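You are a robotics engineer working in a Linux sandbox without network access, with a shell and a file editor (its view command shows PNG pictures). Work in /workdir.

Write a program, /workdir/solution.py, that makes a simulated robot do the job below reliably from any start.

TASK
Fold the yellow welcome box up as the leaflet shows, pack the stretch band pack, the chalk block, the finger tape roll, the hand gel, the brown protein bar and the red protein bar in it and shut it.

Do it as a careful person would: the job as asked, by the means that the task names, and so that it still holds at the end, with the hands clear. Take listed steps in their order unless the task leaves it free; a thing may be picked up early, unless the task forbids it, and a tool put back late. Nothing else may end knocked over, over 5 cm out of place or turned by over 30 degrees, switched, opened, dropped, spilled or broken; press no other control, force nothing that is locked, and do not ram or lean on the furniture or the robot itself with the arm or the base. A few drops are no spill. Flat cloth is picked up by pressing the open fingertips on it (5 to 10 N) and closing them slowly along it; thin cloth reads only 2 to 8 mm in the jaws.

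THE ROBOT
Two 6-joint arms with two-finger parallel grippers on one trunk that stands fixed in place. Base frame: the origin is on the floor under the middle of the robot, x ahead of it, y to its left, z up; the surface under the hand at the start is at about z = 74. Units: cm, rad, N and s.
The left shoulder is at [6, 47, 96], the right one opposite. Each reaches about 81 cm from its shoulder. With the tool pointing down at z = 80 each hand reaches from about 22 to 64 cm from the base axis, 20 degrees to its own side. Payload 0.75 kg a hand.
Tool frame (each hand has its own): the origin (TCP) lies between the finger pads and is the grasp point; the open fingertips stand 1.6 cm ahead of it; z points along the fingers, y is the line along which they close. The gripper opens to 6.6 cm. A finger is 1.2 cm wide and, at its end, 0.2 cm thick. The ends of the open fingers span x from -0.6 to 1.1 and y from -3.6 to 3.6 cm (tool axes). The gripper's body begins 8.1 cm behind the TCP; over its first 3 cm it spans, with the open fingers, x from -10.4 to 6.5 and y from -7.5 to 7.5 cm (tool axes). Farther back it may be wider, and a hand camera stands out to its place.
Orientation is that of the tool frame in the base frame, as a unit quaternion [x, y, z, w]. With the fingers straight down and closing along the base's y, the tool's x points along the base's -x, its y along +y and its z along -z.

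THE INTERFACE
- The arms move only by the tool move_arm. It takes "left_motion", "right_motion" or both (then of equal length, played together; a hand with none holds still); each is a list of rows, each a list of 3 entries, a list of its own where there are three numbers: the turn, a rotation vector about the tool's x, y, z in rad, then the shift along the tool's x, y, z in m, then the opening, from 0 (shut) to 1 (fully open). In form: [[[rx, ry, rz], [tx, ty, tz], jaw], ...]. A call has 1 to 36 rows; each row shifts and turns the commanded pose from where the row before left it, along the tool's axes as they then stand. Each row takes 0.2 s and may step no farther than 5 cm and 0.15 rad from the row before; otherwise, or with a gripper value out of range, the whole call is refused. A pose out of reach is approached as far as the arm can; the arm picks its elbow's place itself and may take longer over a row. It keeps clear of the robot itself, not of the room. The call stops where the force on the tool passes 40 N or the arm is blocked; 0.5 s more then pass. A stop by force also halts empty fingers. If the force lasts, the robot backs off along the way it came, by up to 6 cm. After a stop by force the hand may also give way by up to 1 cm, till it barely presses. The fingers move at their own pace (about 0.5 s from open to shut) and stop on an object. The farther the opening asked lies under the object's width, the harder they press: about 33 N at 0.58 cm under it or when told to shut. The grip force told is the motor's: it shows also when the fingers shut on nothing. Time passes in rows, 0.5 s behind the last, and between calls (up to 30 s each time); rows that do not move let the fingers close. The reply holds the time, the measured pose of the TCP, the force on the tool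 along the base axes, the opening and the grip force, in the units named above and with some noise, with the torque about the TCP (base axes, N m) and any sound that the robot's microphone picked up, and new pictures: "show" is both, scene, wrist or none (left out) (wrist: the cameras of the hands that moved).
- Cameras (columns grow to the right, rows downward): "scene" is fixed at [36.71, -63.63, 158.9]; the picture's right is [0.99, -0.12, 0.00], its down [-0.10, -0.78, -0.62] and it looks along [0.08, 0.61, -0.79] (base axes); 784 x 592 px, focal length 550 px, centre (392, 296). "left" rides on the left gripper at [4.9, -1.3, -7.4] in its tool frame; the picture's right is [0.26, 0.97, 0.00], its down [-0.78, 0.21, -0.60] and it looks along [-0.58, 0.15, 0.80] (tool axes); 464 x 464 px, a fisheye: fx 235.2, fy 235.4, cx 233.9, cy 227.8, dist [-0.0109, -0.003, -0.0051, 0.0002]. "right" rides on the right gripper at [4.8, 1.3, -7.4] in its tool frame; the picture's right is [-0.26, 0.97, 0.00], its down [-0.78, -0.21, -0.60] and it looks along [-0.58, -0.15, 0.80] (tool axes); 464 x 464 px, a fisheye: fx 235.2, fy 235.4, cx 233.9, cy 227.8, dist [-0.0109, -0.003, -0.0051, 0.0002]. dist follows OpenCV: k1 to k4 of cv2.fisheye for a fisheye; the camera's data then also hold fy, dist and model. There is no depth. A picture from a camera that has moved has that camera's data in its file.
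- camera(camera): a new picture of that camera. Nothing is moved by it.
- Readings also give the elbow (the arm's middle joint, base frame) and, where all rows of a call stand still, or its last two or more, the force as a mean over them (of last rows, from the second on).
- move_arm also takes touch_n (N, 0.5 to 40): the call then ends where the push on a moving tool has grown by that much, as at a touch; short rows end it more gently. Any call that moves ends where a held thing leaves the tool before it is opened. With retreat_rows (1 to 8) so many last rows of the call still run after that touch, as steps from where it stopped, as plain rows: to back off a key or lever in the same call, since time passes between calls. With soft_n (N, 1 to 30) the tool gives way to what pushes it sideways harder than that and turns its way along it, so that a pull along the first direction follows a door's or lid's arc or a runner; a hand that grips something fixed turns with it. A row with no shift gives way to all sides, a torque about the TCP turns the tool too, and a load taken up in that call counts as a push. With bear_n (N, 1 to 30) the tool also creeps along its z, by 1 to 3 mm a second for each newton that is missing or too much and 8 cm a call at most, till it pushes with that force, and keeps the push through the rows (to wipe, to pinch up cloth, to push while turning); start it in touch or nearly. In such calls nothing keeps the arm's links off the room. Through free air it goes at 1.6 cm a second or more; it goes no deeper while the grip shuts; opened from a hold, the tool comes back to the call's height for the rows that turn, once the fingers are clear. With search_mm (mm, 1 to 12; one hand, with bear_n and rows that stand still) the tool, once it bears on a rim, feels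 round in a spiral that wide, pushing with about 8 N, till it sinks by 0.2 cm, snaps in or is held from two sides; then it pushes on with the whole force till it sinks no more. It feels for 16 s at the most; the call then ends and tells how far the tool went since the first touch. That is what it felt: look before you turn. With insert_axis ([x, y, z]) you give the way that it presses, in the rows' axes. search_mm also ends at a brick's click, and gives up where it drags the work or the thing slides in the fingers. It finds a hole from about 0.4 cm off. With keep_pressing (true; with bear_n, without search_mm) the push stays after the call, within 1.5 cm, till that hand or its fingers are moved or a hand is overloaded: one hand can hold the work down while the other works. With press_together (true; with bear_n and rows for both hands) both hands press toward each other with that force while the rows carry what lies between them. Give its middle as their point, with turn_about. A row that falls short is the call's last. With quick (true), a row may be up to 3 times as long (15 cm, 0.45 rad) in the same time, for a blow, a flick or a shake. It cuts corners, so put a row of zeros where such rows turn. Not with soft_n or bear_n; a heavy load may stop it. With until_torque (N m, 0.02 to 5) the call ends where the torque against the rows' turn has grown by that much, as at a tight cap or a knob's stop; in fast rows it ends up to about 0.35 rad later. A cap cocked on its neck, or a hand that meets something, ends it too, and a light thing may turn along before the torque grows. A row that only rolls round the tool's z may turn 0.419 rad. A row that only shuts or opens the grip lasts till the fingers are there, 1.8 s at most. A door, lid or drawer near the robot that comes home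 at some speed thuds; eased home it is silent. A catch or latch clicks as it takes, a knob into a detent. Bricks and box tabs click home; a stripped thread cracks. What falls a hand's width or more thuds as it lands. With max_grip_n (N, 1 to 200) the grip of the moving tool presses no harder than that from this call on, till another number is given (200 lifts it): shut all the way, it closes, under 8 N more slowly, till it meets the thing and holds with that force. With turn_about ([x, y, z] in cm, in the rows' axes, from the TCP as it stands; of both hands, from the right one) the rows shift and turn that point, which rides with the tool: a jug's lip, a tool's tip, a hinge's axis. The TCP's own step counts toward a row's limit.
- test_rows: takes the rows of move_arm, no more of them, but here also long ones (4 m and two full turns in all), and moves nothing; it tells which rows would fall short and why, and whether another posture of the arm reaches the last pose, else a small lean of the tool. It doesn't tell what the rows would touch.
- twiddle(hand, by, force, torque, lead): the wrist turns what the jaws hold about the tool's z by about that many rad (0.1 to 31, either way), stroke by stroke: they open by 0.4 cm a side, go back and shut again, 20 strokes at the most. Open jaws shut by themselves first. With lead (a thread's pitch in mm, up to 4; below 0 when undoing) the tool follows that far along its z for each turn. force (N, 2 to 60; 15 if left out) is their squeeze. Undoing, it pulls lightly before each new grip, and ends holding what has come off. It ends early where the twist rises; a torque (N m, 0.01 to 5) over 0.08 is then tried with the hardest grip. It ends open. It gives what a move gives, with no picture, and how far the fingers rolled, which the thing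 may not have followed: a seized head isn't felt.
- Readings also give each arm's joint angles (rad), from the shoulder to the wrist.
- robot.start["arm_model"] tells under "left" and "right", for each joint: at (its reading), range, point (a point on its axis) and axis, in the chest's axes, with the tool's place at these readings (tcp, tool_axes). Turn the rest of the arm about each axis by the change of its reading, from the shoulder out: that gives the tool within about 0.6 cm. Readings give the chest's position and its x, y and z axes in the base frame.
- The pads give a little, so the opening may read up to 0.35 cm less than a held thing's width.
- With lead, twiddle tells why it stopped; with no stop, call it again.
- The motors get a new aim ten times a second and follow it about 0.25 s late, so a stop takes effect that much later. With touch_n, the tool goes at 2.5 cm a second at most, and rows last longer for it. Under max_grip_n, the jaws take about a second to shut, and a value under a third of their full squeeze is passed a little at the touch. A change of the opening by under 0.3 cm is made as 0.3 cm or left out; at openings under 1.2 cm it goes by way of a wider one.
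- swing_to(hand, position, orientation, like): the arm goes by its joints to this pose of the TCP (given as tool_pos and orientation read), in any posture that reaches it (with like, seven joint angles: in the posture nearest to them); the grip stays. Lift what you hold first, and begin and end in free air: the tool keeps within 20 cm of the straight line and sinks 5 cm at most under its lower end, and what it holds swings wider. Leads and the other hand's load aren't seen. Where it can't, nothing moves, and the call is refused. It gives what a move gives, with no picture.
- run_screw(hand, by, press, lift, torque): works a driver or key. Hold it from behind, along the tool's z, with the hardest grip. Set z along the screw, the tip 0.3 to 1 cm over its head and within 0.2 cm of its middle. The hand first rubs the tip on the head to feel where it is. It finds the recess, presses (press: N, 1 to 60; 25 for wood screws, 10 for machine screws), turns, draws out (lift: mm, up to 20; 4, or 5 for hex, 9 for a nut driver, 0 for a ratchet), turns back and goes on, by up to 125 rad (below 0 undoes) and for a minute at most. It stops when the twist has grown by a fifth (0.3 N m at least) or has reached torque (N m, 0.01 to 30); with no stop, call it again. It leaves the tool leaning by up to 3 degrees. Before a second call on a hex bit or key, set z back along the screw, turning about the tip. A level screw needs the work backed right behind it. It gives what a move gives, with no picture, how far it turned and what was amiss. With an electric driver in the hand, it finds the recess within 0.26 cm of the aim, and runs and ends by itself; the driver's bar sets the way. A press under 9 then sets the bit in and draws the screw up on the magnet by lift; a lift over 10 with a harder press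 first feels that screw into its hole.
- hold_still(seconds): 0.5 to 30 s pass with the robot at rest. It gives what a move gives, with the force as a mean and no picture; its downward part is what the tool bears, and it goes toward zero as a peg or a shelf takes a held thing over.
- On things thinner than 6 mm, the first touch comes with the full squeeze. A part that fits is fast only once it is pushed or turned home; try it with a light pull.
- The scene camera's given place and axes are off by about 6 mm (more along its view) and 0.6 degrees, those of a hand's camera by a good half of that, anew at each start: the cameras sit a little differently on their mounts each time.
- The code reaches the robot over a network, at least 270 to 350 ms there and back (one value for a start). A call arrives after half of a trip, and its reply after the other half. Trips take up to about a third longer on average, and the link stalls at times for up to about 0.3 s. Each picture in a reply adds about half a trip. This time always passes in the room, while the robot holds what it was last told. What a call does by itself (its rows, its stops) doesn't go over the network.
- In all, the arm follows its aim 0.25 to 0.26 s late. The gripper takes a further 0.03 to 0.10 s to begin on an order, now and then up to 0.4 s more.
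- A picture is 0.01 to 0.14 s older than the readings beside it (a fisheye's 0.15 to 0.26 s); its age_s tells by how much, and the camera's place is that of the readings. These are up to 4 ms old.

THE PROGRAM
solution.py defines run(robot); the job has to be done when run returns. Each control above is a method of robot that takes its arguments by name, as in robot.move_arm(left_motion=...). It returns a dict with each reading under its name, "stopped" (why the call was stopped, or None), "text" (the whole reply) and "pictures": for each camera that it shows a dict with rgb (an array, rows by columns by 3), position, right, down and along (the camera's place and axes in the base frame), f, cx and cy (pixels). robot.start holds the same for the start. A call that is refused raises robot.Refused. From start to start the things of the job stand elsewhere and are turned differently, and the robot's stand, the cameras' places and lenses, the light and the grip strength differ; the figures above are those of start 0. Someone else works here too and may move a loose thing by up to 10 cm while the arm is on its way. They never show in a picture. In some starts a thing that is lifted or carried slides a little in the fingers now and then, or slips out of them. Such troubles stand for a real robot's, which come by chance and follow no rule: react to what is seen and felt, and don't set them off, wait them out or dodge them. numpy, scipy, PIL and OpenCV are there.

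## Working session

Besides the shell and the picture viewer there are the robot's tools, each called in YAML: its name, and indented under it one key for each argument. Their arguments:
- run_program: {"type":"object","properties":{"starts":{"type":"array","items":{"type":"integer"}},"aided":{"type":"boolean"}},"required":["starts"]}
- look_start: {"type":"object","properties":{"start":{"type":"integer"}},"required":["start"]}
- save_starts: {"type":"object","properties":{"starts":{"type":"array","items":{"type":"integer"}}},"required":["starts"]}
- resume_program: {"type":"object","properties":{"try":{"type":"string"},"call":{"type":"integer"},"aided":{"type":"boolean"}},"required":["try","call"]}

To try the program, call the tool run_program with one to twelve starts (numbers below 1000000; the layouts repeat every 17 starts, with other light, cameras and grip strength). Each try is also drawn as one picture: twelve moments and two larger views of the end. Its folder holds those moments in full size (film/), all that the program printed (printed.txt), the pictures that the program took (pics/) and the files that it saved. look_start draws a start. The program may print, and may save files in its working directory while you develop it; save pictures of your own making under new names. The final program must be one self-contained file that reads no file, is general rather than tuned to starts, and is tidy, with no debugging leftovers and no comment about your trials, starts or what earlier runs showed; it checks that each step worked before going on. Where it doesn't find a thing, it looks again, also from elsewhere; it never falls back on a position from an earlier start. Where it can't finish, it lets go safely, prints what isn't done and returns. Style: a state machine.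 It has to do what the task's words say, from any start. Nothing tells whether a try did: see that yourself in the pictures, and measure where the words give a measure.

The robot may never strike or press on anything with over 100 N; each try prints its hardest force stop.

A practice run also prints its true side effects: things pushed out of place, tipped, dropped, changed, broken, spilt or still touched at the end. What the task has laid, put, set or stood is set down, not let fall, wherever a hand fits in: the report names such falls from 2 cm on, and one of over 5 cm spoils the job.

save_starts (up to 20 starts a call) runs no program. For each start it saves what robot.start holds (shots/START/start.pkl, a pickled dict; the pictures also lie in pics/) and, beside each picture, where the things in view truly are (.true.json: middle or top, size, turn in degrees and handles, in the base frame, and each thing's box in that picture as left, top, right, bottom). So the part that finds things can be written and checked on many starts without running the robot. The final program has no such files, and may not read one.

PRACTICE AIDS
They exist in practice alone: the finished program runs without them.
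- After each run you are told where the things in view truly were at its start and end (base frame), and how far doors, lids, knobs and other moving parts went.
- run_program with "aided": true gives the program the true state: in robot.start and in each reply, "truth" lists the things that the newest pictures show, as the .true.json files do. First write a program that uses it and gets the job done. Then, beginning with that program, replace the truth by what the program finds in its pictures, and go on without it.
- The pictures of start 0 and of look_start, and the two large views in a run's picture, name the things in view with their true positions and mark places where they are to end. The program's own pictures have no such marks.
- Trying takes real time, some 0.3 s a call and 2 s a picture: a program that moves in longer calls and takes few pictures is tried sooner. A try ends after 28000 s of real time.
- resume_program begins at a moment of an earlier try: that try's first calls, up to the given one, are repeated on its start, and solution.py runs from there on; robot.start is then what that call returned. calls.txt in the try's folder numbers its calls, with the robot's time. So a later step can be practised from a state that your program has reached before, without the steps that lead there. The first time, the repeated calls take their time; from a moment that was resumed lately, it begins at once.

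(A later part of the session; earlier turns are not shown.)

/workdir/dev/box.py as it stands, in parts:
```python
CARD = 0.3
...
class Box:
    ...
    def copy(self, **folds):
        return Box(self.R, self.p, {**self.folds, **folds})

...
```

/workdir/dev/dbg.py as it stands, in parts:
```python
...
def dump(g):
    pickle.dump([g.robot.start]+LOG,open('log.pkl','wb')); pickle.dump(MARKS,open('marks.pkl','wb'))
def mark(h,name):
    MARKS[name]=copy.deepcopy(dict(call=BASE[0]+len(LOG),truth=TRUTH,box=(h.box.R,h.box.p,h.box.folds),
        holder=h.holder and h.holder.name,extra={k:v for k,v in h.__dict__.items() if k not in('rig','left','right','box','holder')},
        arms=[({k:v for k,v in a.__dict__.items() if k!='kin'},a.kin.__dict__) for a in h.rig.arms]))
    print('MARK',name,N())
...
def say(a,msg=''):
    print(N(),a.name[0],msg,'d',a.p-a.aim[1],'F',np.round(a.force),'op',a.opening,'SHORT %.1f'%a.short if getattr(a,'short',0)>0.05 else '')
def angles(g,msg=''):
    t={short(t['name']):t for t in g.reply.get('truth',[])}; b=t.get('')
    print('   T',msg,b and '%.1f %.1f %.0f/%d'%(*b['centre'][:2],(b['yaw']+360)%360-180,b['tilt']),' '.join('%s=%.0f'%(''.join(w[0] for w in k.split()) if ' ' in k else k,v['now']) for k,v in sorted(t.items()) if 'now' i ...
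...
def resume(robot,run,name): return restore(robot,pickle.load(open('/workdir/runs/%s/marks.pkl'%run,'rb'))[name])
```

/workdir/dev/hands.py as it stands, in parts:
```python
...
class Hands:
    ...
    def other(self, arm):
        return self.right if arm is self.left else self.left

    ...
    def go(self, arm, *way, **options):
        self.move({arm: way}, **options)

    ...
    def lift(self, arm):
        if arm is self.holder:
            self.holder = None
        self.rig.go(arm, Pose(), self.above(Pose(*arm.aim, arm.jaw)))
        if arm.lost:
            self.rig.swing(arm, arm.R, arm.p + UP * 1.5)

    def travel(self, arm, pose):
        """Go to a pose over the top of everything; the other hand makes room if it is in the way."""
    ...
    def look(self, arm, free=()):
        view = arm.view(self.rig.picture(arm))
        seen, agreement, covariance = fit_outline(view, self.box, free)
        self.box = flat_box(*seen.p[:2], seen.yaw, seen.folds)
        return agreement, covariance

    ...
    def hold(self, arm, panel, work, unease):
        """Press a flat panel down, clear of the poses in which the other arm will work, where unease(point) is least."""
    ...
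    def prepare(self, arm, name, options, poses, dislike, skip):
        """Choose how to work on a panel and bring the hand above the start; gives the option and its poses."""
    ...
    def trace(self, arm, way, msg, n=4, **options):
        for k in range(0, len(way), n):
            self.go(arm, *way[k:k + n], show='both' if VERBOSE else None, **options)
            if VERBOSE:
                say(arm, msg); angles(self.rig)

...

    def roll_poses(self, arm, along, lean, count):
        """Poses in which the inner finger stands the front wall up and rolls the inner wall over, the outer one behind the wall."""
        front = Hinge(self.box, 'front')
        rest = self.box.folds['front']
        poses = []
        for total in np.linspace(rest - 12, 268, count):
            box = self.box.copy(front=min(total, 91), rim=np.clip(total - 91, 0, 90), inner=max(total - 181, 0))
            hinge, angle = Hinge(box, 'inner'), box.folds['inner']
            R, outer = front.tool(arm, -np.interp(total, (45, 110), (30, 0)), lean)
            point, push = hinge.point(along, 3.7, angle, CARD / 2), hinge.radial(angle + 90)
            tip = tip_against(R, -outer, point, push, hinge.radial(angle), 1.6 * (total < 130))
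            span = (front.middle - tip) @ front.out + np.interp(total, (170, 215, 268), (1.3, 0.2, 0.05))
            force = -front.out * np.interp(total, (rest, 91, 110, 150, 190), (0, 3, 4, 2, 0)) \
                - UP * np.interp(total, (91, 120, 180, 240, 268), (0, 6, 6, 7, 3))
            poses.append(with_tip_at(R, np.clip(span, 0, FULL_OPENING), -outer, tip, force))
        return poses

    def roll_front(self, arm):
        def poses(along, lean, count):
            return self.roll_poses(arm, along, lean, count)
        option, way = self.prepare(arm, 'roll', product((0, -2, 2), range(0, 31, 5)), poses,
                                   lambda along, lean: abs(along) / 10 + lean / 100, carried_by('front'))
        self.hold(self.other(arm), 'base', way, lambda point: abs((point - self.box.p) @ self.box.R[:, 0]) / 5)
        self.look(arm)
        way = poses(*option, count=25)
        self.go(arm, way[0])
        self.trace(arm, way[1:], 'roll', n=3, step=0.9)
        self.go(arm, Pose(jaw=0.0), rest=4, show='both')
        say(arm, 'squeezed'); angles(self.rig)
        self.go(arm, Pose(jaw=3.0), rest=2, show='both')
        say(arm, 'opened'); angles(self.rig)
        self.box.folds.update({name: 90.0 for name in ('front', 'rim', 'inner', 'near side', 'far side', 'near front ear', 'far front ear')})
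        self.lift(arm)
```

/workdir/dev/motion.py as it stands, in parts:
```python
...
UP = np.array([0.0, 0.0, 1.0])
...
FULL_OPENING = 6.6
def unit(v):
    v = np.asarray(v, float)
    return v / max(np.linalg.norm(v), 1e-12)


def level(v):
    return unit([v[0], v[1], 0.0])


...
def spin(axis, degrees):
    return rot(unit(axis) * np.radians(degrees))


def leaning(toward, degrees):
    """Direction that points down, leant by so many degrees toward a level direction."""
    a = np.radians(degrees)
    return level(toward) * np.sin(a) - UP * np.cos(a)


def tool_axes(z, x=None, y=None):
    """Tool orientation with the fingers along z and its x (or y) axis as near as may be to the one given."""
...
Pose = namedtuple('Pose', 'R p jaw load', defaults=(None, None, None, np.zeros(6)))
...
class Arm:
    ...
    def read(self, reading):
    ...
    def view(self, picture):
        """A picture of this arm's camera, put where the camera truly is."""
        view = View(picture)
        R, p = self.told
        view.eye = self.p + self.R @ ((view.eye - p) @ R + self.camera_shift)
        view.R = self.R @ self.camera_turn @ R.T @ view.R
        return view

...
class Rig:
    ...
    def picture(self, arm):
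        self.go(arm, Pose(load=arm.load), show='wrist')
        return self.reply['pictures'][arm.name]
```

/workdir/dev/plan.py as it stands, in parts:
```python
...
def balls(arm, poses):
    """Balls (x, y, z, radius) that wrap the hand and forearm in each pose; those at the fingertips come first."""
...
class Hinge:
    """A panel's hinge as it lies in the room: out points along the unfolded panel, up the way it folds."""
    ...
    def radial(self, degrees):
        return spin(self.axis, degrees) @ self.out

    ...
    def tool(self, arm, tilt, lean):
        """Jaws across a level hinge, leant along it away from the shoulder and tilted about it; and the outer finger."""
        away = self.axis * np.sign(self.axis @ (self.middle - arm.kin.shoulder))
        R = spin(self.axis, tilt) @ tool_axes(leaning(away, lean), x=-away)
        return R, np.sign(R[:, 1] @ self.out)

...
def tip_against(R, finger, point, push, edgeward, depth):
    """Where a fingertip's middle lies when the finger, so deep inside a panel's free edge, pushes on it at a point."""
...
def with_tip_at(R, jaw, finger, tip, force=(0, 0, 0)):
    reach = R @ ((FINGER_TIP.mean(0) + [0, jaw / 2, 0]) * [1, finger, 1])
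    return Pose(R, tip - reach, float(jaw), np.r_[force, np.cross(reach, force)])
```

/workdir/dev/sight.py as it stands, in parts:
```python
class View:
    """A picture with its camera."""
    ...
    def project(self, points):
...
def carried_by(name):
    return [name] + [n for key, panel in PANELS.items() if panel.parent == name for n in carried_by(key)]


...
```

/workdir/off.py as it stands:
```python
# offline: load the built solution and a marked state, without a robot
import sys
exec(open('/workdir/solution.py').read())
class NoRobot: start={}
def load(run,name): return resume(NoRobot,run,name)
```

View /workdir/v/a.png

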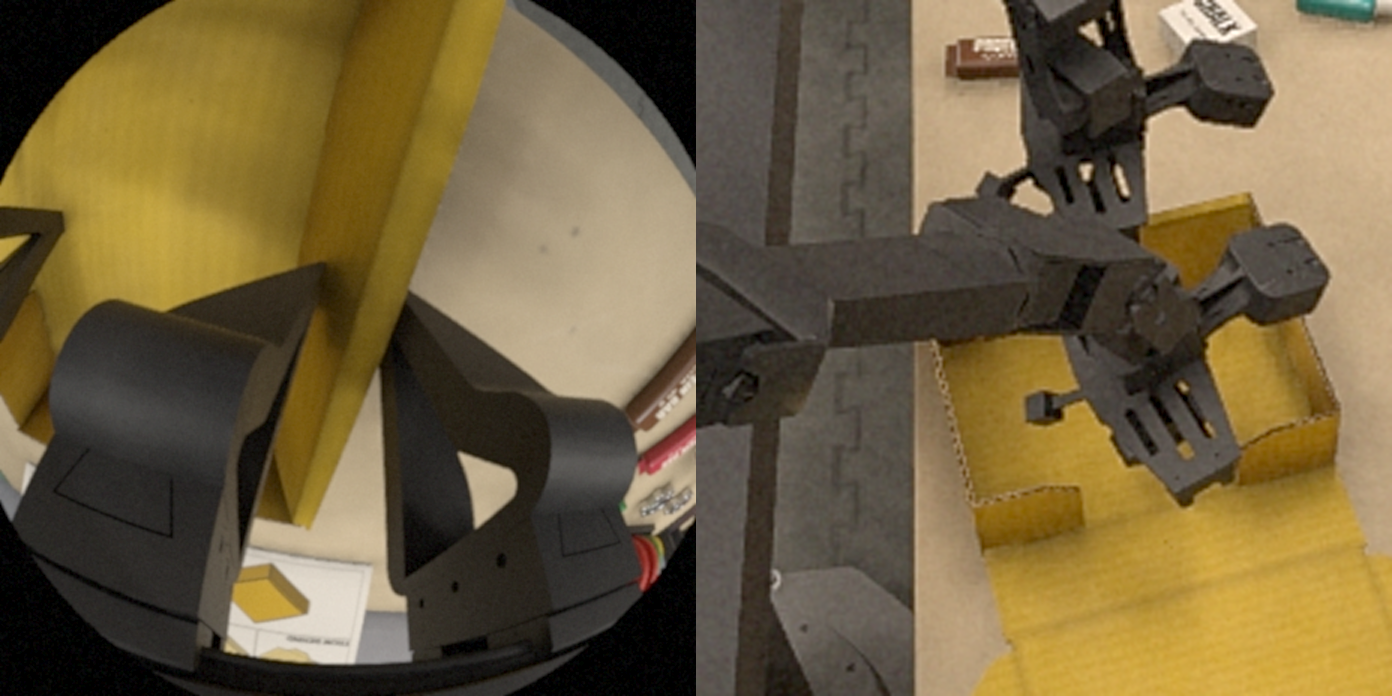

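```bash
cd /workdir && python3 - <<'EOF'
s=open('dev/hands.py').read()
a=s.index('    def roll_poses(self')
s=s[:a]+'''    def roll_poses(self, arm, along, lean, count):
        """Poses in which the inner finger stands the front wall up and rolls the inner wall over, the outer one behind the wall."""
        front = Hinge(self.box, 'front')
        rest = self.box.folds['front']
        poses = []
        for total in np.linspace(rest - 8, 244, count):
            box = self.box.copy(front=min(total, 91), rim=np.clip(total - 91, 0, 90), inner=max(total - 181, 0))
            hinge, angle = Hinge(box, 'inner'), box.folds['inner']
            R, outer = front.tool(arm, -np.interp(total, (45, 110), (30, 0)), lean)
            point, push = hinge.point(along, np.interp(total, (185, 235), (3.7, 4.7)), angle, CARD / 2), hinge.radial(angle + 90)
            tip = tip_against(R, -outer, point, push, hinge.radial(angle), 1.6 * (total < 130))
            span = (front.middle - tip) @ front.out + np.interp(total, (170, 215), (1.3, 0.4))
            force = -front.out * np.interp(total, (rest, 91, 110, 150, 190), (0, 3, 4, 2, 0)) \\
                - UP * np.interp(total, (91, 120, 180, 240), (0, 6, 7, 11))
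            poses.append(with_tip_at(R, np.clip(span, 0, FULL_OPENING), -outer, tip, force))
        return poses

    def roll_front(self, arm):
        def poses(along, lean, count):
            return self.roll_poses(arm, along, lean, count)
        option, way = self.prepare(arm, 'roll', product((0, -2, 2), range(0, 31, 5)), poses,
                                   lambda along, lean: abs(along) / 10 + lean / 100, carried_by('front'))
        self.hold(self.other(arm), 'base', way, lambda point: abs((point - self.box.p) @ self.box.R[:, 0]) / 5)
        self.look(arm)
        way = poses(*option, count=25)
        self.go(arm, way[0])
        self.go(arm, *way[1:19], step=0.9)
        self.trace(arm, way[19:], 'roll', n=3, step=0.9)
        mark(self, 'straddle')
        middle = Hinge(self.box, 'front')
        shut = Pose(p=arm.aim[1] + middle.out * ((middle.middle - arm.aim[1]) @ middle.out - 0.33), jaw=0.0)
        self.go(arm, shut, rest=4, show='both', step=0.4)
        say(arm, 'squeezed'); angles(self.rig)
        self.go(arm, Pose(jaw=3.0), rest=2, show='both')
        say(arm, 'opened'); angles(self.rig)
        self.box.folds.update({name: 90.0 for name in ('front', 'rim', 'inner', 'near side', 'far side', 'near front ear', 'far front ear')})
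        self.lift(arm)
'''
open('dev/hands.py','w').write(s)
EOF
cat > dev/e9.py <<'EOF'
def run(robot):
    h=resume(robot,'030_start0','front'); g=h.rig; L,R=g.arms
    try:
        h.roll_front(L); h.look(L); mark(h,'rolled')
    finally: dump(g)
EOF
./mk.sh motion.py box.py sight.py plan.py hands.py dbg.py e9.py
```

```text
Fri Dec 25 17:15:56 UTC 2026
```

resume_program:
  try: "030_start0"
  call: 174
  aided: true

```text
start 0: the program ran to its end; ended at 505 s after 13 calls; force stops 0; side effects: wb box is still touched; picture: runs/031_start0/film.png
truly, at the start (base frame, cm): yellow welcome box middle [43.5, -4.7, 74.1], turned 175.0 degrees; stretch band pack middle [49.8, 33.3, 75.0], turned 0.0 degrees; yellow welcome box inside top [43.4, -4.9, 74.3], turned 175.0 degrees; chalk block middle [46.4, 23.7, 75.1], turned -64.0 degrees; finger tape roll middle [63.5, 34.5, 75.2], turned -74.0 degrees; hand gel middle [57.1, 26.1, 75.0], turned -20.0 degrees; brown protein bar middle [32.9, 22.7, 74.9], turned -3.0 degrees; red protein bar middle [36.6, 33.2, 74.9], turned -24.0 degrees; yellow welcome box right side middle [30.1, -3.5, 74.1], turned to 0.0 degrees (shut 90.0, open 0.0); yellow welcome box right front ear middle [31.2, 7.7, 74.1], turned to -0.0 degrees (shut 90.0, open 0.0); yellow welcome box right back ear middle [29.1, -14.7, 74.1], turned to 0.0 degrees (shut 90.0, open 0.0); yellow welcome box front wall middle [44.6, 6.6, 74.1], turned to -0.0 degrees (shut 90.0, open 0.0); yellow welcome box wall top middle [44.8, 9.7, 74.1], turned to -0.0 degrees (shut 90.0, open 0.0); small yellow plate middle [56.5, 40.5, 78.6], turned 0.0 degrees; medium green plate middle [56.5, 44.9, 79.6], turned 0.0 degrees;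 yellow welcome box inner wall middle [45.1, 12.7, 74.1], turned to -0.0 degrees (shut 90.0, open 0.0)
truly, at the end (base frame, cm): yellow welcome box middle [37.8, -6.8, 74.1], turned -170.0 degrees; stretch band pack middle [49.8, 33.3, 75.0], turned 0.0 degrees; yellow welcome box inside top [37.9, -6.9, 74.3], turned -170.0 degrees; chalk block middle [46.4, 23.7, 75.1], turned -64.0 degrees; finger tape roll middle [63.5, 34.5, 75.2], turned -74.0 degrees; hand gel middle [57.1, 26.1, 75.0], turned -20.0 degrees; brown protein bar middle [32.9, 22.7, 74.9], turned -3.0 degrees; red protein bar middle [36.6, 33.2, 74.9], turned -24.0 degrees; yellow welcome box inner wall middle [36.1, 3.0, 80.9], turned to 31.4 degrees (shut 90.0, open 0.0); yellow welcome box back wall middle [39.9, -18.0, 74.2], turned to 0.2 degrees (shut 90.0, open 0.0); yellow welcome box wall top middle [35.7, 5.1, 78.8], turned to 56.2 degrees (shut 90.0, open 0.0); yellow welcome box left back ear middle [47.1, -13.6, 77.1], turned to 88.6 degrees (shut 90.0, open 0.0); yellow welcome box front wall middle [36.0, 3.5, 76.3], turned to 50.9 degrees (shut 90.0, open 0.0); yellow welcome box right back ear middle [31.5, -16.4, 77.1], turned to 89.2 degrees (shut 90.0, open 0.0); yellow welcome box left front ear middle [44.1, 2.9, 77.1], turned to 88.6 degrees (shut 90.0, open 0.0); yellow welcome box right front ear middle [28.5, 0.1, 77.1], turned to 88.8 degrees (shut 90.0, open 0.0)
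truly, parts that move: yellow welcome box right side turns from 90 (shut) to 0 (open) degrees: 0 at the start, 0 to 85.7 on the way, 85.6 at the end; yellow welcome box right front ear turns from 90 (shut) to 0 (open) degrees: -0 at the start, -0 to 93.3 on the way, 88.8 at the end; yellow welcome box right back ear turns from 90 (shut) to 0 (open) degrees: 0 at the start, 0 to 89.3 on the way, 89.2 at the end; yellow welcome box front wall turns from 90 (shut) to 0 (open) degrees: -0 at the start, -0 to 90.5 on the way, 50.9 at the end; yellow welcome box wall top turns from 90 (shut) to 0 (open) degrees: -0 at the start, -0 to 98.5 on the way, 56.2 at the end; yellow welcome box inner wall turns from 90 (shut) to 0 (open) degrees: -0 at the start, -0.2 to 62.4 on the way, 31.4 at the end; yellow welcome box left back ear turns from 90 (shut) to 0 (open) degrees: 88.7 at the start, 88.6 to 88.7 on the way, 88.6 at the end; yellow welcome box back wall turns from 90 (shut) to 0 (open) degrees: 0.1 at the start, -0.1 to 0.2 on the way, 0.2 at the end
#174 roll left (0, 0) 2.33
#175 hold right (array([-0.  , -5.55,  0.3 ]), (17, 25)) 0.98
   V [37.54 -6.49] 9.5 q 0.99 {} sd [0.12 0.11] [0.6]   T  37.9 -6.5 10/0 fbe=89 fs=86 front=34 inner=1 nbe=89 ns=86 rim=22
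#182 l roll d [-0.23  0.01  0.66] F [-2.  2. 19.] op 4.78 
   T  37.8 -6.6 10/0 fbe=89 ffe=93 fs=91 front=90 inner=21 nbe=89 rim=98
#183 l roll d [-0.09 -0.69  2.16] F [ 1. -7. 20.] op 3.67 
   T  37.8 -6.6 10/0 fbe=89 ffe=92 fs=91 front=90 inner=26 nbe=89 rim=98
MARK straddle #183
#184 l squeezed d [-0.1  -0.7   1.92] F [-0. -2. 10.] op 1.66 
   T  37.8 -6.8 10/0 fbe=89 ffe=90 fs=90 front=89 inner=62 nbe=89 rim=97
#185 l opened d [-0.02 -0.75  1.87] F [-0. -2.  5.] op 3.08 
   T  37.8 -6.8 10/0 fbe=89 ffe=90 fs=90 front=88 inner=51 nbe=89 rim=94
   V [37.08 -3.67] 9.7 q 0.60 {} sd [0.2  0.06] [0.3]   T  37.8 -6.8 10/0 fbe=89 ffe=89 fs=86 front=51 inner=31 nbe=89 rim=56
MARK rolled #187
```

```bash
cd /workdir && python3 - <<'EOF'
import pickle,numpy as np
np.set_printoptions(precision=2,suppress=True,linewidth=200)
log=pickle.load(open('runs/031_start0/log.pkl','rb'))
for e in log[-7:-1]:
    print(e['time_s'],e['left_tool_pos'],e['cmd']['left'][1],e['aim']['left'][1],e['left_wrist_force'],e['left_torque'],e['left_opening'],e['left_gripper_force'],e['left_joint angles'],'R',e['right_tool_pos'],e['right_wrist_force'])
print(log[-5]['text'][-700:])
EOF
tail -8 runs/031_start0/calls.txt | cut -c1-200
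```

```text
493.2 [36.6, 1.15, 80.4] [36.75  0.71 80.54] [36.82  0.42 80.77] [-3.8, 6.1, 6.1] [-0.01, 0.03, -0.04] 5.45 0.0 [0.97, 0.899, 0.0, 1.0, 0.031, 1.265, 1.159] R [39.12, -11.03, 76.2] [6.5, 6.2, 19.6]
494.8 [36.77, 0.6, 79.53] [36.47  1.05 77.91] [36.85  0.26 78.81] [-1.9, 1.9, 18.6] [-1.33, -0.25, -0.17] 4.78 0.0 [0.972, 0.918, 0.0, 0.991, 0.037, 1.236, 1.162] R [39.13, -11.06, 76.18] [6.4, 7.6, 18.8]
496.7 [36.81, 0.56, 79.33] [37.03  1.74 77.41] [36.74  0.91 77.12] [1.0, -6.6, 20.1] [-0.04, 0.17, 0.04] 3.67 8.9 [0.974, 0.901, 0.0, 1.033, 0.035, 1.185, 1.159] R [39.12, -11.07, 76.19] [4.2, 7.3, 19.7]
499.3 [36.65, 1.42, 79.09] [37.43  1.73 79.11] [36.59  1.78 77.12] [-2.5, 1.2, 9.0] [-0.26, -0.03, 0.04] 1.66 33.0 [0.967, 0.874, 0.0, 1.096, 0.038, 1.15, 1.154] R [39.16, -11.24, 76.18] [1.6, 1.7, 20.7]
501.4 [36.73, 1.38, 79.04] [37.43  1.73 79.11] [36.59  1.78 77.12] [-1.3, -1.6, 5.5] [-0.07, 0.08, 0.0] 3.08 1.0 [0.967, 0.874, 0.0, 1.096, 0.037, 1.145, 1.154] R [39.15, -11.24, 76.18] [1.3, 2.1, 21.7]
503.4 [36.77, 2.42, 84.96] [37.41  1.71 87.5 ] [36.59  1.78 85.1 ] [-0.8, 0.3, -2.8] [-0.07, -0.04, 0.07] 3.05 0.0 [0.955, 0.791, 0.0, 1.047, 0.035, 1.318, 1.154] R [39.14, -11.24, 76.18] [1.5, 2.7, 21.7]
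9]
left_wrist_force: [1.0, -6.6, 20.1]
left_torque: [-0.04, 0.17, 0.04]
left_opening: 3.67
left_gripper_force: 8.9
left_joint angles: [0.974, 0.901, 0.0, 1.033, 0.035, 1.185, 1.159]
left_elbow: [21.31, 24.5, 109.9]
right_tool_pos: [39.12, -11.07, 76.19]
right_orientation: [-0.18, 0.971, 0.094, 0.128]
right_wrist_force: [4.2, 7.3, 19.7]
right_torque: [-1.04, -0.15, -0.22]
right_opening: 0.0
right_gripper_force: 24.0
right_joint angles: [0.827, 0.614, 0.0, 1.777, -0.009, 0.431, 0.468]
right_elbow: [21.0, -30.7, 117.09]
left joints allow a turn about the tool's z of: [4.189, -1.92]
chest position: [-0.05, 0.02, 95.99]
chest axes: [[1.0, 0.0, 0.0005], [0.0, 1.0, -0.0003], [-0.0005, 0.0003, 1.0]]
180 486.1 s move_arm
181 493.2 s move_arm
182 494.8 s move_arm
183 496.7 s move_arm
184 499.3 s move_arm
185 501.4 s move_arm
186 503.4 s move_arm
187 504.5 s move_arm
```

```bash
cd /workdir && python3 - <<'EOF'
s=open('dev/hands.py').read()
s=s.replace("np.linspace(rest - 8, 244, count)","np.linspace(rest - 8, 243, count)")
s=s.replace("hinge.point(along, np.interp(total, (185, 235), (3.7, 4.7)), angle, CARD / 2)","hinge.point(along, 3.7, angle, CARD / 2)")
s=s.replace("np.interp(total, (170, 215), (1.3, 0.4))","np.interp(total, (170, 215), (1.3, 0.25))")
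s=s.replace("(91, 120, 180, 240), (0, 6, 7, 11))","(91, 120, 180, 205), (0, 6, 8, 15))")
a=s.index("        mark(self, 'straddle')"); b=s.index("        say(arm, 'squeezed')")
s=s[:a]+'''        self.go(arm, Pose(p=way[-1].p - UP * 1.1, load=way[-1].load * 1.2), rest=2, show='both')
        say(arm, 'down'); angles(self.rig)
        mark(self, 'straddle')
        middle = Hinge(self.box, 'front')
        shut = Pose(p=arm.aim[1] + middle.out * ((middle.middle - arm.aim[1]) @ middle.out - 0.33), jaw=0.0, load=arm.load * 0.7)
        self.go(arm, shut, rest=4, show='both', step=0.3)
'''+s[b:]
open('dev/hands.py','w').write(s)
EOF
./mk.sh motion.py box.py sight.py plan.py hands.py dbg.py e9.py
```

```text
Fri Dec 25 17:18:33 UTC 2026
```

resume_program:
  try: "030_start0"
  call: 174
  aided: true

```text
start 0: the program crashed; ended at 493 s after 8 calls; force stops 1, the hardest at 41 N; side effects: wb box is still touched; wb box front is still touched; wb box inner is still touched; picture: runs/032_start0/film.png
truly, at the start (base frame, cm): yellow welcome box middle [43.5, -4.7, 74.1], turned 175.0 degrees; stretch band pack middle [49.8, 33.3, 75.0], turned 0.0 degrees; yellow welcome box inside top [43.4, -4.9, 74.3], turned 175.0 degrees; chalk block middle [46.4, 23.7, 75.1], turned -64.0 degrees; finger tape roll middle [63.5, 34.5, 75.2], turned -74.0 degrees; hand gel middle [57.1, 26.1, 75.0], turned -20.0 degrees; brown protein bar middle [32.9, 22.7, 74.9], turned -3.0 degrees; red protein bar middle [36.6, 33.2, 74.9], turned -24.0 degrees; yellow welcome box right side middle [30.1, -3.5, 74.1], turned to 0.0 degrees (shut 90.0, open 0.0); yellow welcome box right front ear middle [31.2, 7.7, 74.1], turned to -0.0 degrees (shut 90.0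, open 0.0); yellow welcome box right back ear middle [29.1, -14.7, 74.1], turned to 0.0 degrees (shut 90.0, open 0.0); yellow welcome box front wall middle [44.6, 6.6, 74.1], turned to -0.0 degrees (shut 90.0, open 0.0); yellow welcome box wall top middle [44.8, 9.7, 74.1], turned to -0.0 degrees (shut 90.0, open 0.0); small yellow plate middle [56.5, 40.5, 78.6], turned 0.0 degrees; medium green plate middle [56.5, 44.9, 79.6], turned 0.0 degrees; yellow welcome box inner wall middle [45.1, 12.7, 74.1], turned to -0.0 degrees (shut 90.0, open 0.0)
truly, at the end (base frame, cm): yellow welcome box middle [38.0, -6.7, 74.2], turned -170.0 degrees; stretch band pack middle [49.8, 33.3, 75.0], turned 0.0 degrees; yellow welcome box inside top [38.0, -6.8, 74.3], turned -170.0 degrees; chalk block middle [46.4, 23.7, 75.1], turned -64.0 degrees; finger tape roll middle [63.5, 34.5, 75.2], turned -74.0 degrees; hand gel middle [57.1, 26.1, 75.0], turned -20.0 degrees; brown protein bar middle [32.9, 22.7, 74.9], turned -3.0 degrees; red protein bar middle [36.6, 33.2, 74.9], turned -24.0 degrees; yellow welcome box wall top middle [36.5, 1.5, 79.7], turned to 97.0 degrees (shut 90.0, open 0.0); yellow welcome box inner wall middle [36.8, 0.2, 77.1], turned to 61.3 degrees (shut 90.0, open 0.0); yellow welcome box front wall middle [36.5, 1.8, 77.0], turned to 90.3 degrees (shut 90.0, open 0.0); yellow welcome box back wall middle [40.0, -17.9, 74.2], turned to 0.3 degrees (shut 90.0, open 0.0); yellow welcome box left back ear middle [47.1, -13.6, 76.9], turned to 88.6 degrees (shut 90.0, open 0.0); yellow welcome box right back ear middle [31.9, -16.3, 76.9], turned to 89.2 degrees (shut 90.0, open 0.0); yellow welcome box left side middle [48.5, -4.8, 76.9], turned to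 90.2 degrees (shut 90.0, open 0.0); yellow welcome box right side middle [27.5, -8.6, 76.9], turned to 90.2 degrees (shut 90.0, open 0.0)
truly, parts that move: yellow welcome box right side turns from 90 (shut) to 0 (open) degrees: 0 at the start, 0 to 90.2 on the way, 90.2 at the end; yellow welcome box right front ear turns from 90 (shut) to 0 (open) degrees: -0 at the start, -0 to 90.6 on the way, 90.2 at the end; yellow welcome box right back ear turns from 90 (shut) to 0 (open) degrees: 0 at the start, 0 to 89.3 on the way, 89.2 at the end; yellow welcome box front wall turns from 90 (shut) to 0 (open) degrees: -0 at the start, -0 to 90.4 on the way, 90.3 at the end; yellow welcome box wall top turns from 90 (shut) to 0 (open) degrees: -0 at the start, -0 to 97.4 on the way, 97 at the end; yellow welcome box inner wall turns from 90 (shut) to 0 (open) degrees: -0 at the start, -0 to 61.3 on the way, 61.3 at the end; yellow welcome box back wall turns from 90 (shut) to 0 (open) degrees: 0.1 at the start, 0.1 to 0.3 on the way, 0.3 at the end; yellow welcome box left back ear turns from 90 (shut) to 0 (open) degrees: 88.6 at the start, 88.6 to 88.6 on the way, 88.6 at the end
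#174 roll left (0, 0) 2.34
   V [37.62 -6.47] 9.5 q 1.00 {} sd [0.11 0.1 ] [0.5]   T  38.0 -6.4 10/0 fbe=89 fs=86 front=35 inner=1 nbe=89 ns=86 rim=22
#179 l roll d [-0.47  0.45 -0.14] F [-4.  6. 19.] op 4.16 
   T  37.9 -6.4 10/0 fbe=89 ffe=90 front=88 inner=35 nbe=89 nfe=90 rim=97
#180 l roll d [-0.36 -0.28  0.82] F [ 5. -9. 14.] op 3.04 
   T  37.9 -6.4 10/0 fbe=89 ffe=90 front=89 inner=42 nbe=89 nfe=90 rim=97
#181 l down d [-0.3  -0.32  1.83] F [-5.  6. 33.] op 3.01 
   T  37.9 -6.4 10/0 fbe=89 ffe=90 front=89 inner=42 nbe=89 nfe=90 rim=97
MARK straddle #181
#182 STOP stopped in row 2 (left hand): the force on the tool passed its limit at 41 N (the readings are from after the stop) (han
Traceback (most recent call last):
  File "solution.py", line 1064, in run
    h.roll_front(L); h.look(L); mark(h,'rolled')
    ~~~~~~~~~~~~^^^
  File "solution.py", line 990, in roll_front
    self.go(arm, shut, rest=4, show='both', step=0.3)
    ~~~~~~~^^^^^^^^^^^^^^^^^^^^^^^^^^^^^^^^^^^^^^^^^^
  File "solution.py", line 723, in go
    self.move({arm: way}, **options)
    ~~~~~~~~~^^^^^^^^^^^^^^^^^^^^^^^
  File "solution.py", line 720, in move
    raise Setback('an arm was stopped')
<run_path>.Setback: an arm was stopped
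```

```bash
cd /workdir && cat > lg.py <<'EOF'
import pickle,numpy as np,sys,glob
np.set_printoptions(precision=2,suppress=True,linewidth=200)
log=pickle.load(open(sorted(glob.glob('runs/%s*'%sys.argv[1]))[-1]+'/log.pkl','rb')); n=sys.argv[2]
for e in log[int(sys.argv[3]):int(sys.argv[4]) or None]:
    print(e['time_s'],'at',e[n+'_tool_pos'],'cmd',e['cmd'][n][1],'F',e[n+'_wrist_force'],'T',e[n+'_torque'],'op',e[n+'_opening'],e[n+'_gripper_force'])
EOF
python3 lg.py 030 left -8 -3; echo; python3 lg.py 032 left -4 0; python3 - <<'EOF'
import pickle,cv2,numpy as np
log=pickle.load(open('runs/032_start0/log.pkl','rb'))
ims=[cv2.resize(e['pictures']['left']['rgb'][100:400,80:380],None,fx=2,fy=2,interpolation=cv2.INTER_CUBIC) for e in log[-4:-1:2]]
cv2.imwrite('v/a.png',(255*(np.hstack(ims)/255.)**0.6).astype(np.uint8)[...,::-1])
print(log[-1]['stopped'])
EOF
```

```text
490.6 at [36.65, 1.02, 81.43] cmd [36.82  0.6  81.8 ] F [-3.8, 6.5, 5.9] T [-0.07, 0.07, -0.04] op 5.6 0.0
492.5 at [36.73, 0.81, 79.77] cmd [36.81  0.72 79.53] F [-0.8, 0.1, 8.0] T [-0.18, 0.03, -0.09] op 4.58 0.0
494.4 at [36.69, 0.99, 79.03] cmd [37.14  1.47 78.46] F [1.1, -4.9, 12.7] T [-0.25, -0.17, 0.03] op 3.23 7.4
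496.2 at [36.53, 1.61, 78.97] cmd [37.4   1.86 79.09] F [0.2, -4.1, 10.3] T [-0.09, 0.02, 0.04] op 1.68 33.5
498.5 at [36.53, 1.63, 78.97] cmd [37.54  1.64 79.55] F [-1.5, -1.1, 6.4] T [-0.17, 0.08, 0.06] op 1.66 32.5

487.4 at [36.56, 1.22, 79.16] cmd [36.26  1.7  77.46] F [-3.9, 5.9, 19.0] T [-1.26, -0.16, -0.12] op 4.16 0.3
489.2 at [36.58, 1.1, 78.93] cmd [36.87  2.19 77.72] F [5.0, -8.7, 14.5] T [-0.14, 0.03, 0.03] op 3.04 6.0
491.1 at [36.65, 1.06, 78.84] cmd [36.42  2.87 74.81] F [-5.9, 6.0, 34.9] T [-1.77, -0.25, -0.17] op 3.01 5.3
492.6 at [36.53, 1.34, 78.87] cmd [36.86  2.75 77.  ] F [-4.1, 7.4, 1.8] T [-0.15, -0.33, 0.04] op 1.82 27.0
stopped in row 2 (left hand): the force on the tool passed its limit at 41 N (the readings are from after the stop) (hand on the other arm); the commanded pose is now the measured one
```

View /workdir/v/a.png

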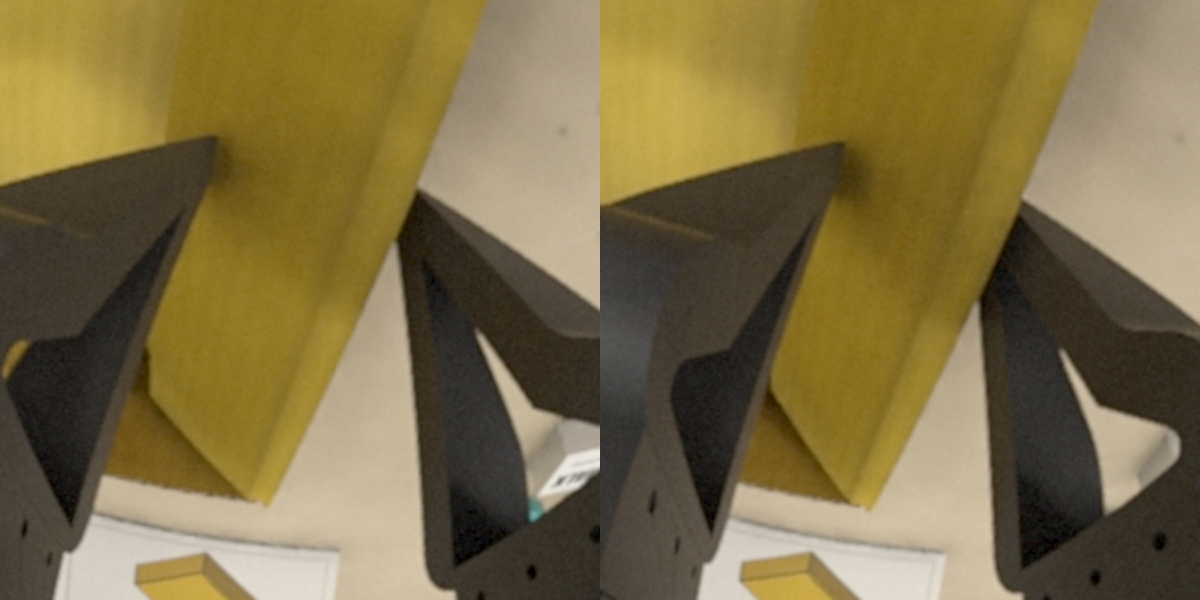

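```bash
cd /workdir && cat > ov.py <<'EOF'
exec(open('/workdir/off.py').read())
def overlay(h,e,cam,s,box=None,which=('left','right')):
    v=View(e['pictures'][cam]); im=cv2.resize(v.rgb,None,fx=s,fy=s,interpolation=cv2.INTER_CUBIC); im=(255*(im/255.)**0.55).astype(np.uint8)
    for a,col in zip(h.rig.arms,((255,0,0),(0,255,255))):
        if a.name not in which: continue
        R=Rotation.from_quat(e[a.name+'_orientation']).as_matrix(); p=np.array(e[a.name+'_tool_pos'])
        for b in balls(a,[Pose(R,p,e[a.name+'_opening'])])[0]:
            d=unit(b[:3]-v.eye); x=unit(np.cross(d,UP)); y=np.cross(d,x); t=np.linspace(0,6.3,30)[:,None]
            cv2.polylines(im,[((v.project(b[:3]+b[3]*(x*np.cos(t)+y*np.sin(t)))+.5)*s).astype(np.int32)],True,col,1)
    return im
EOF
python3 - <<'EOF'
exec(open('/workdir/ov.py').read())
h=load('030_start0','front')
log=pickle.load(open('runs/032_start0/log.pkl','rb'))
im=overlay(h,log[-2],'scene',3.5)[650:1500,750:1600]
log=pickle.load(open('runs/026_start0/log.pkl','rb'))
e=[e for e in log if 'scene' in e['pictures']][-1]
im2=overlay(h,e,'scene',3.5)[650:1500,850:1700]
cv2.imwrite('v/a.png',np.hstack([im,im2])[...,::-1])
EOF
```

```text
(no output)
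```

View /workdir/v/a.png

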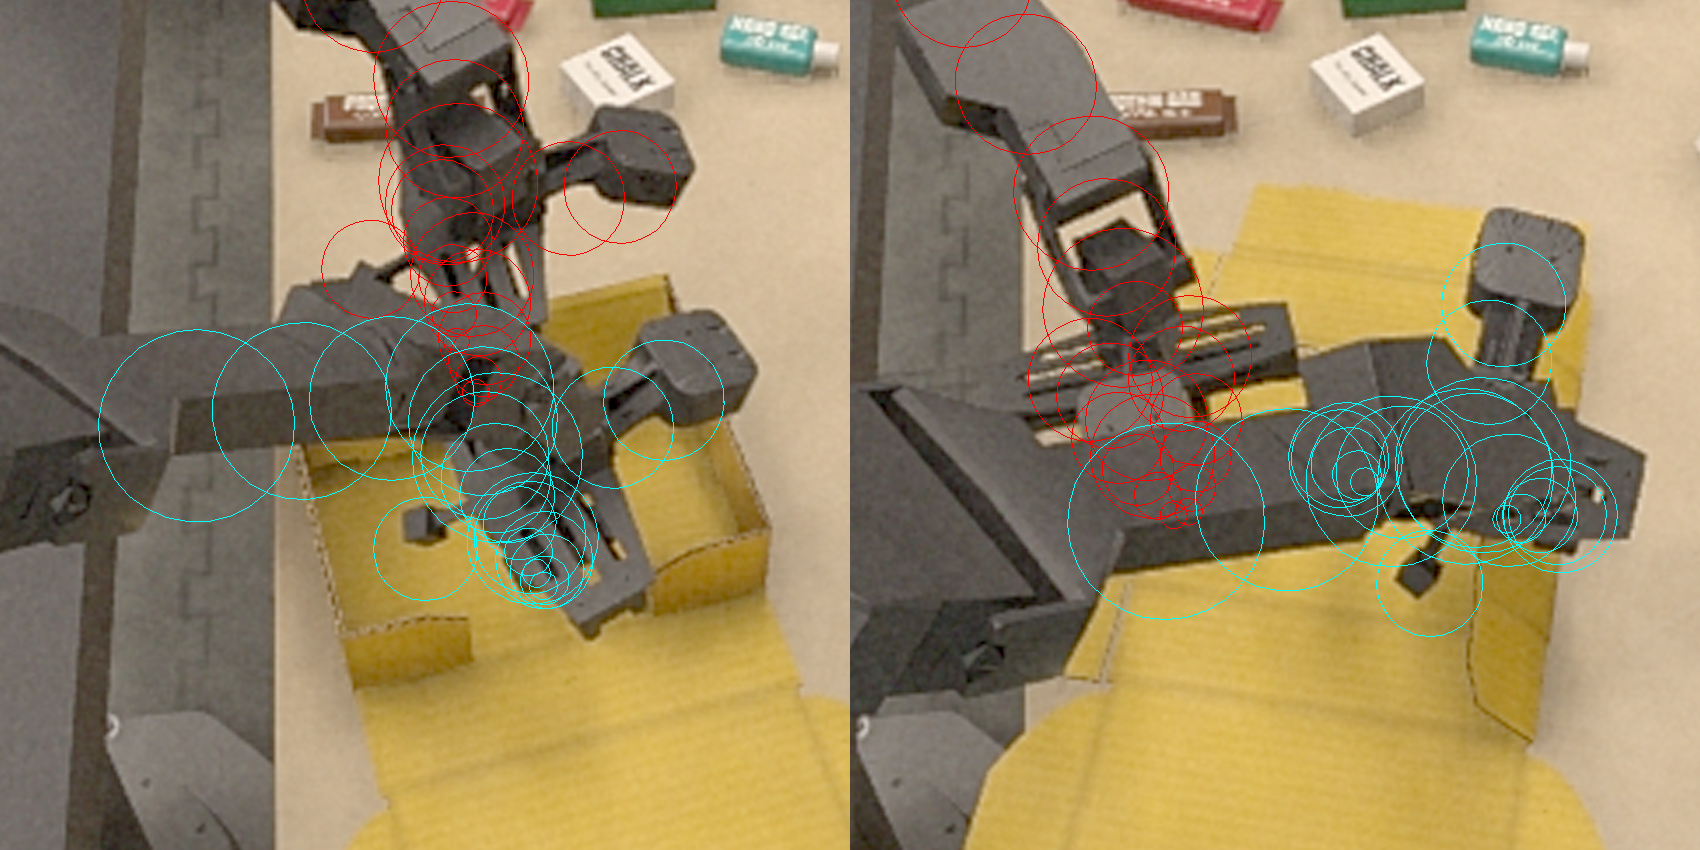

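```bash
cd /workdir && cat > dev/e9.py <<'EOF'
def run(robot):
    h=resume(robot,'018_start0','placed'); g=h.rig; L,R=g.arms
    try:
        away=level(np.array([40,10,0])-L.kin.shoulder)
        pR=np.array([36,-14,92.]); aw=level(np.array([40,5,0])-R.kin.shoulder)
        h.travel(R,Pose(tool_axes(leaning(aw,40),x=-aw),pR,6.6))
        for roll,z in ((0,80),(45,80),(90,80),(135,80),(-45,80),(-90,80)):
            h.go(L,Pose(tool_axes(-UP,x=-away)@spin(UP,roll),np.array([42,6,z]),0.0)) if roll else h.travel(L,Pose(tool_axes(-UP,x=-away),np.array([42,6,z]),0.0))
            g.picture(R)
    finally: dump(g)
EOF
./mk.sh motion.py box.py sight.py plan.py hands.py dbg.py e9.py
```

```text
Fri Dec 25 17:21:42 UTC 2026
```

resume_program:
  try: "018_start0"
  call: 35
  aided: true

```text
start 0: the program ran to its end; ended at 119 s after 13 calls; force stops 0; side effects: none; picture: runs/033_start0/film.png
truly, at the start (base frame, cm): yellow welcome box middle [43.5, -4.7, 74.1], turned 175.0 degrees; stretch band pack middle [49.8, 33.3, 75.0], turned 0.0 degrees; yellow welcome box inside top [43.4, -4.9, 74.3], turned 175.0 degrees; chalk block middle [46.4, 23.7, 75.1], turned -64.0 degrees; finger tape roll middle [63.5, 34.5, 75.2], turned -74.0 degrees; hand gel middle [57.1, 26.1, 75.0], turned -20.0 degrees; brown protein bar middle [32.9, 22.7, 74.9], turned -3.0 degrees; red protein bar middle [36.6, 33.2, 74.9], turned -24.0 degrees; yellow welcome box right side middle [30.1, -3.5, 74.1], turned to 0.0 degrees (shut 90.0, open 0.0); yellow welcome box right front ear middle [31.2, 7.7, 74.1], turned to -0.0 degrees (shut 90.0, open 0.0); yellow welcome box right back ear middle [29.1, -14.7, 74.1], turned to 0.0 degrees (shut 90.0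, open 0.0); yellow welcome box front wall middle [44.6, 6.6, 74.1], turned to -0.0 degrees (shut 90.0, open 0.0); yellow welcome box wall top middle [44.8, 9.7, 74.1], turned to -0.0 degrees (shut 90.0, open 0.0); small yellow plate middle [56.5, 40.5, 78.6], turned 0.0 degrees; medium green plate middle [56.5, 44.9, 79.6], turned 0.0 degrees; yellow welcome box inner wall middle [45.1, 12.7, 74.1], turned to -0.0 degrees (shut 90.0, open 0.0)
truly, at the end (base frame, cm): yellow welcome box middle [43.4, -5.1, 74.2], turned 164.0 degrees; stretch band pack middle [49.8, 33.3, 75.0], turned 0.0 degrees; yellow welcome box inside top [43.4, -5.2, 74.3], turned 164.0 degrees; chalk block middle [46.4, 23.7, 75.1], turned -64.0 degrees; finger tape roll middle [63.5, 34.5, 75.2], turned -74.0 degrees; hand gel middle [57.1, 26.1, 75.0], turned -20.0 degrees; brown protein bar middle [32.9, 22.7, 74.9], turned -3.0 degrees; red protein bar middle [36.6, 33.2, 74.9], turned -24.0 degrees; yellow welcome box front wall middle [46.5, 5.9, 74.2], turned to -0.0 degrees (shut 90.0, open 0.0); yellow welcome box wall top middle [47.3, 8.9, 74.2], turned to 0.1 degrees (shut 90.0, open 0.0); yellow welcome box inner wall middle [48.1, 11.8, 74.2], turned to 0.0 degrees (shut 90.0, open 0.0); yellow welcome box right front ear middle [33.5, 9.4, 74.2], turned to 0.0 degrees (shut 90.0, open 0.0); yellow welcome box right side middle [30.5, -1.5, 74.2], turned to 0.0 degrees (shut 90.0, open 0.0); yellow welcome box back wall middle [40.3, -16.1, 74.2], turned to -0.0 degrees (shut 90.0, open 0.0); yellow welcome box left front ear middle [59.3, 2.1, 74.2], turned to 0.0 degrees (shut 90.0, open 0.0); yellow welcome box right back ear middle [27.5, -12.3, 74.2], turned to 0.0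 degrees (shut 90.0, open 0.0)
truly, parts that move: yellow welcome box right side turns from 90 (shut) to 0 (open) degrees: 0 at the start, 0 to 0 on the way, 0 at the end; yellow welcome box right front ear turns from 90 (shut) to 0 (open) degrees: -0 at the start, -0 to -0 on the way, 0 at the end; yellow welcome box right back ear turns from 90 (shut) to 0 (open) degrees: 0 at the start, 0 to 0 on the way, 0 at the end; yellow welcome box front wall turns from 90 (shut) to 0 (open) degrees: -0 at the start, -0 to -0 on the way, -0 at the end; yellow welcome box wall top turns from 90 (shut) to 0 (open) degrees: -0 at the start, -0 to 0.1 on the way, 0.1 at the end; yellow welcome box inner wall turns from 90 (shut) to 0 (open) degrees: -0 at the start, -0 to -0 on the way, 0 at the end; yellow welcome box lid turns from 90 (shut) to 0 (open) degrees: 0 at the start, 0 to 0 on the way, 0 at the end; yellow welcome box back wall turns from 90 (shut) to 0 (open) degrees: -0 at the start, -0 to -0 on the way, -0 at the end
```

```bash
cd /workdir && cat > ov.py <<'EOF'
exec(open('/workdir/off.py').read())
def overlay(h,e,cam,s,which,show_balls=False,crop=None):
    for a in h.rig.arms: a.offset,a.camera_shift,a.camera_turn=e['cal'][a.name]; a.read(e)
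    v=getattr(h,cam).view(e['pictures'][cam]); im=cv2.resize(v.rgb,None,fx=s,fy=s,interpolation=cv2.INTER_CUBIC); im=(255*(im/255.)**0.5).astype(np.uint8)
    a=getattr(h,which)
    def line(P,col): cv2.polylines(im,[((v.project(P)+.5)*s).astype(np.int32)],False,col,1,cv2.LINE_AA)
    if show_balls:
        for b in balls(a,[Pose(a.R,a.p,a.opening)])[0]:
            d=unit(b[:3]-v.eye); x=unit(np.cross(d,UP)); y=np.cross(d,x); t=np.linspace(0,6.3,30)[:,None]
            line(b[:3]+b[3]*(x*np.cos(t)+y*np.sin(t)),(255,0,0))
    else:
        for lo,hi,col in BOXES:
            C=np.array(list(product(*zip(lo,hi))),float)
            for i in range(8):
                for k in (1,2,4):
                    if not i&k: line(np.linspace(C[i],C[i|k],8)@a.R.T+a.p,col)
    return im
BOXES=[((-2,-7.5,-11.1),(2,7.5,-8.1),(255,0,0)),((-10.4,-2.2,-12),(-6,2.2,-8.1),(0,255,255))]
EOF
python3 - <<'EOF'
exec(open('/workdir/ov.py').read())
h=load('018_start0','placed')
log=pickle.load(open('runs/033_start0/log.pkl','rb'))
ims=[overlay(h,e,'right',1.8,'left')[150:700,100:680] for e in log[1:] if 'right' in e['pictures']]
cv2.imwrite('v/a.png',np.vstack([np.hstack(ims[:3]),np.hstack(ims[3:6])])[...,::-1])
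EOF
```

```text
(no output)
```

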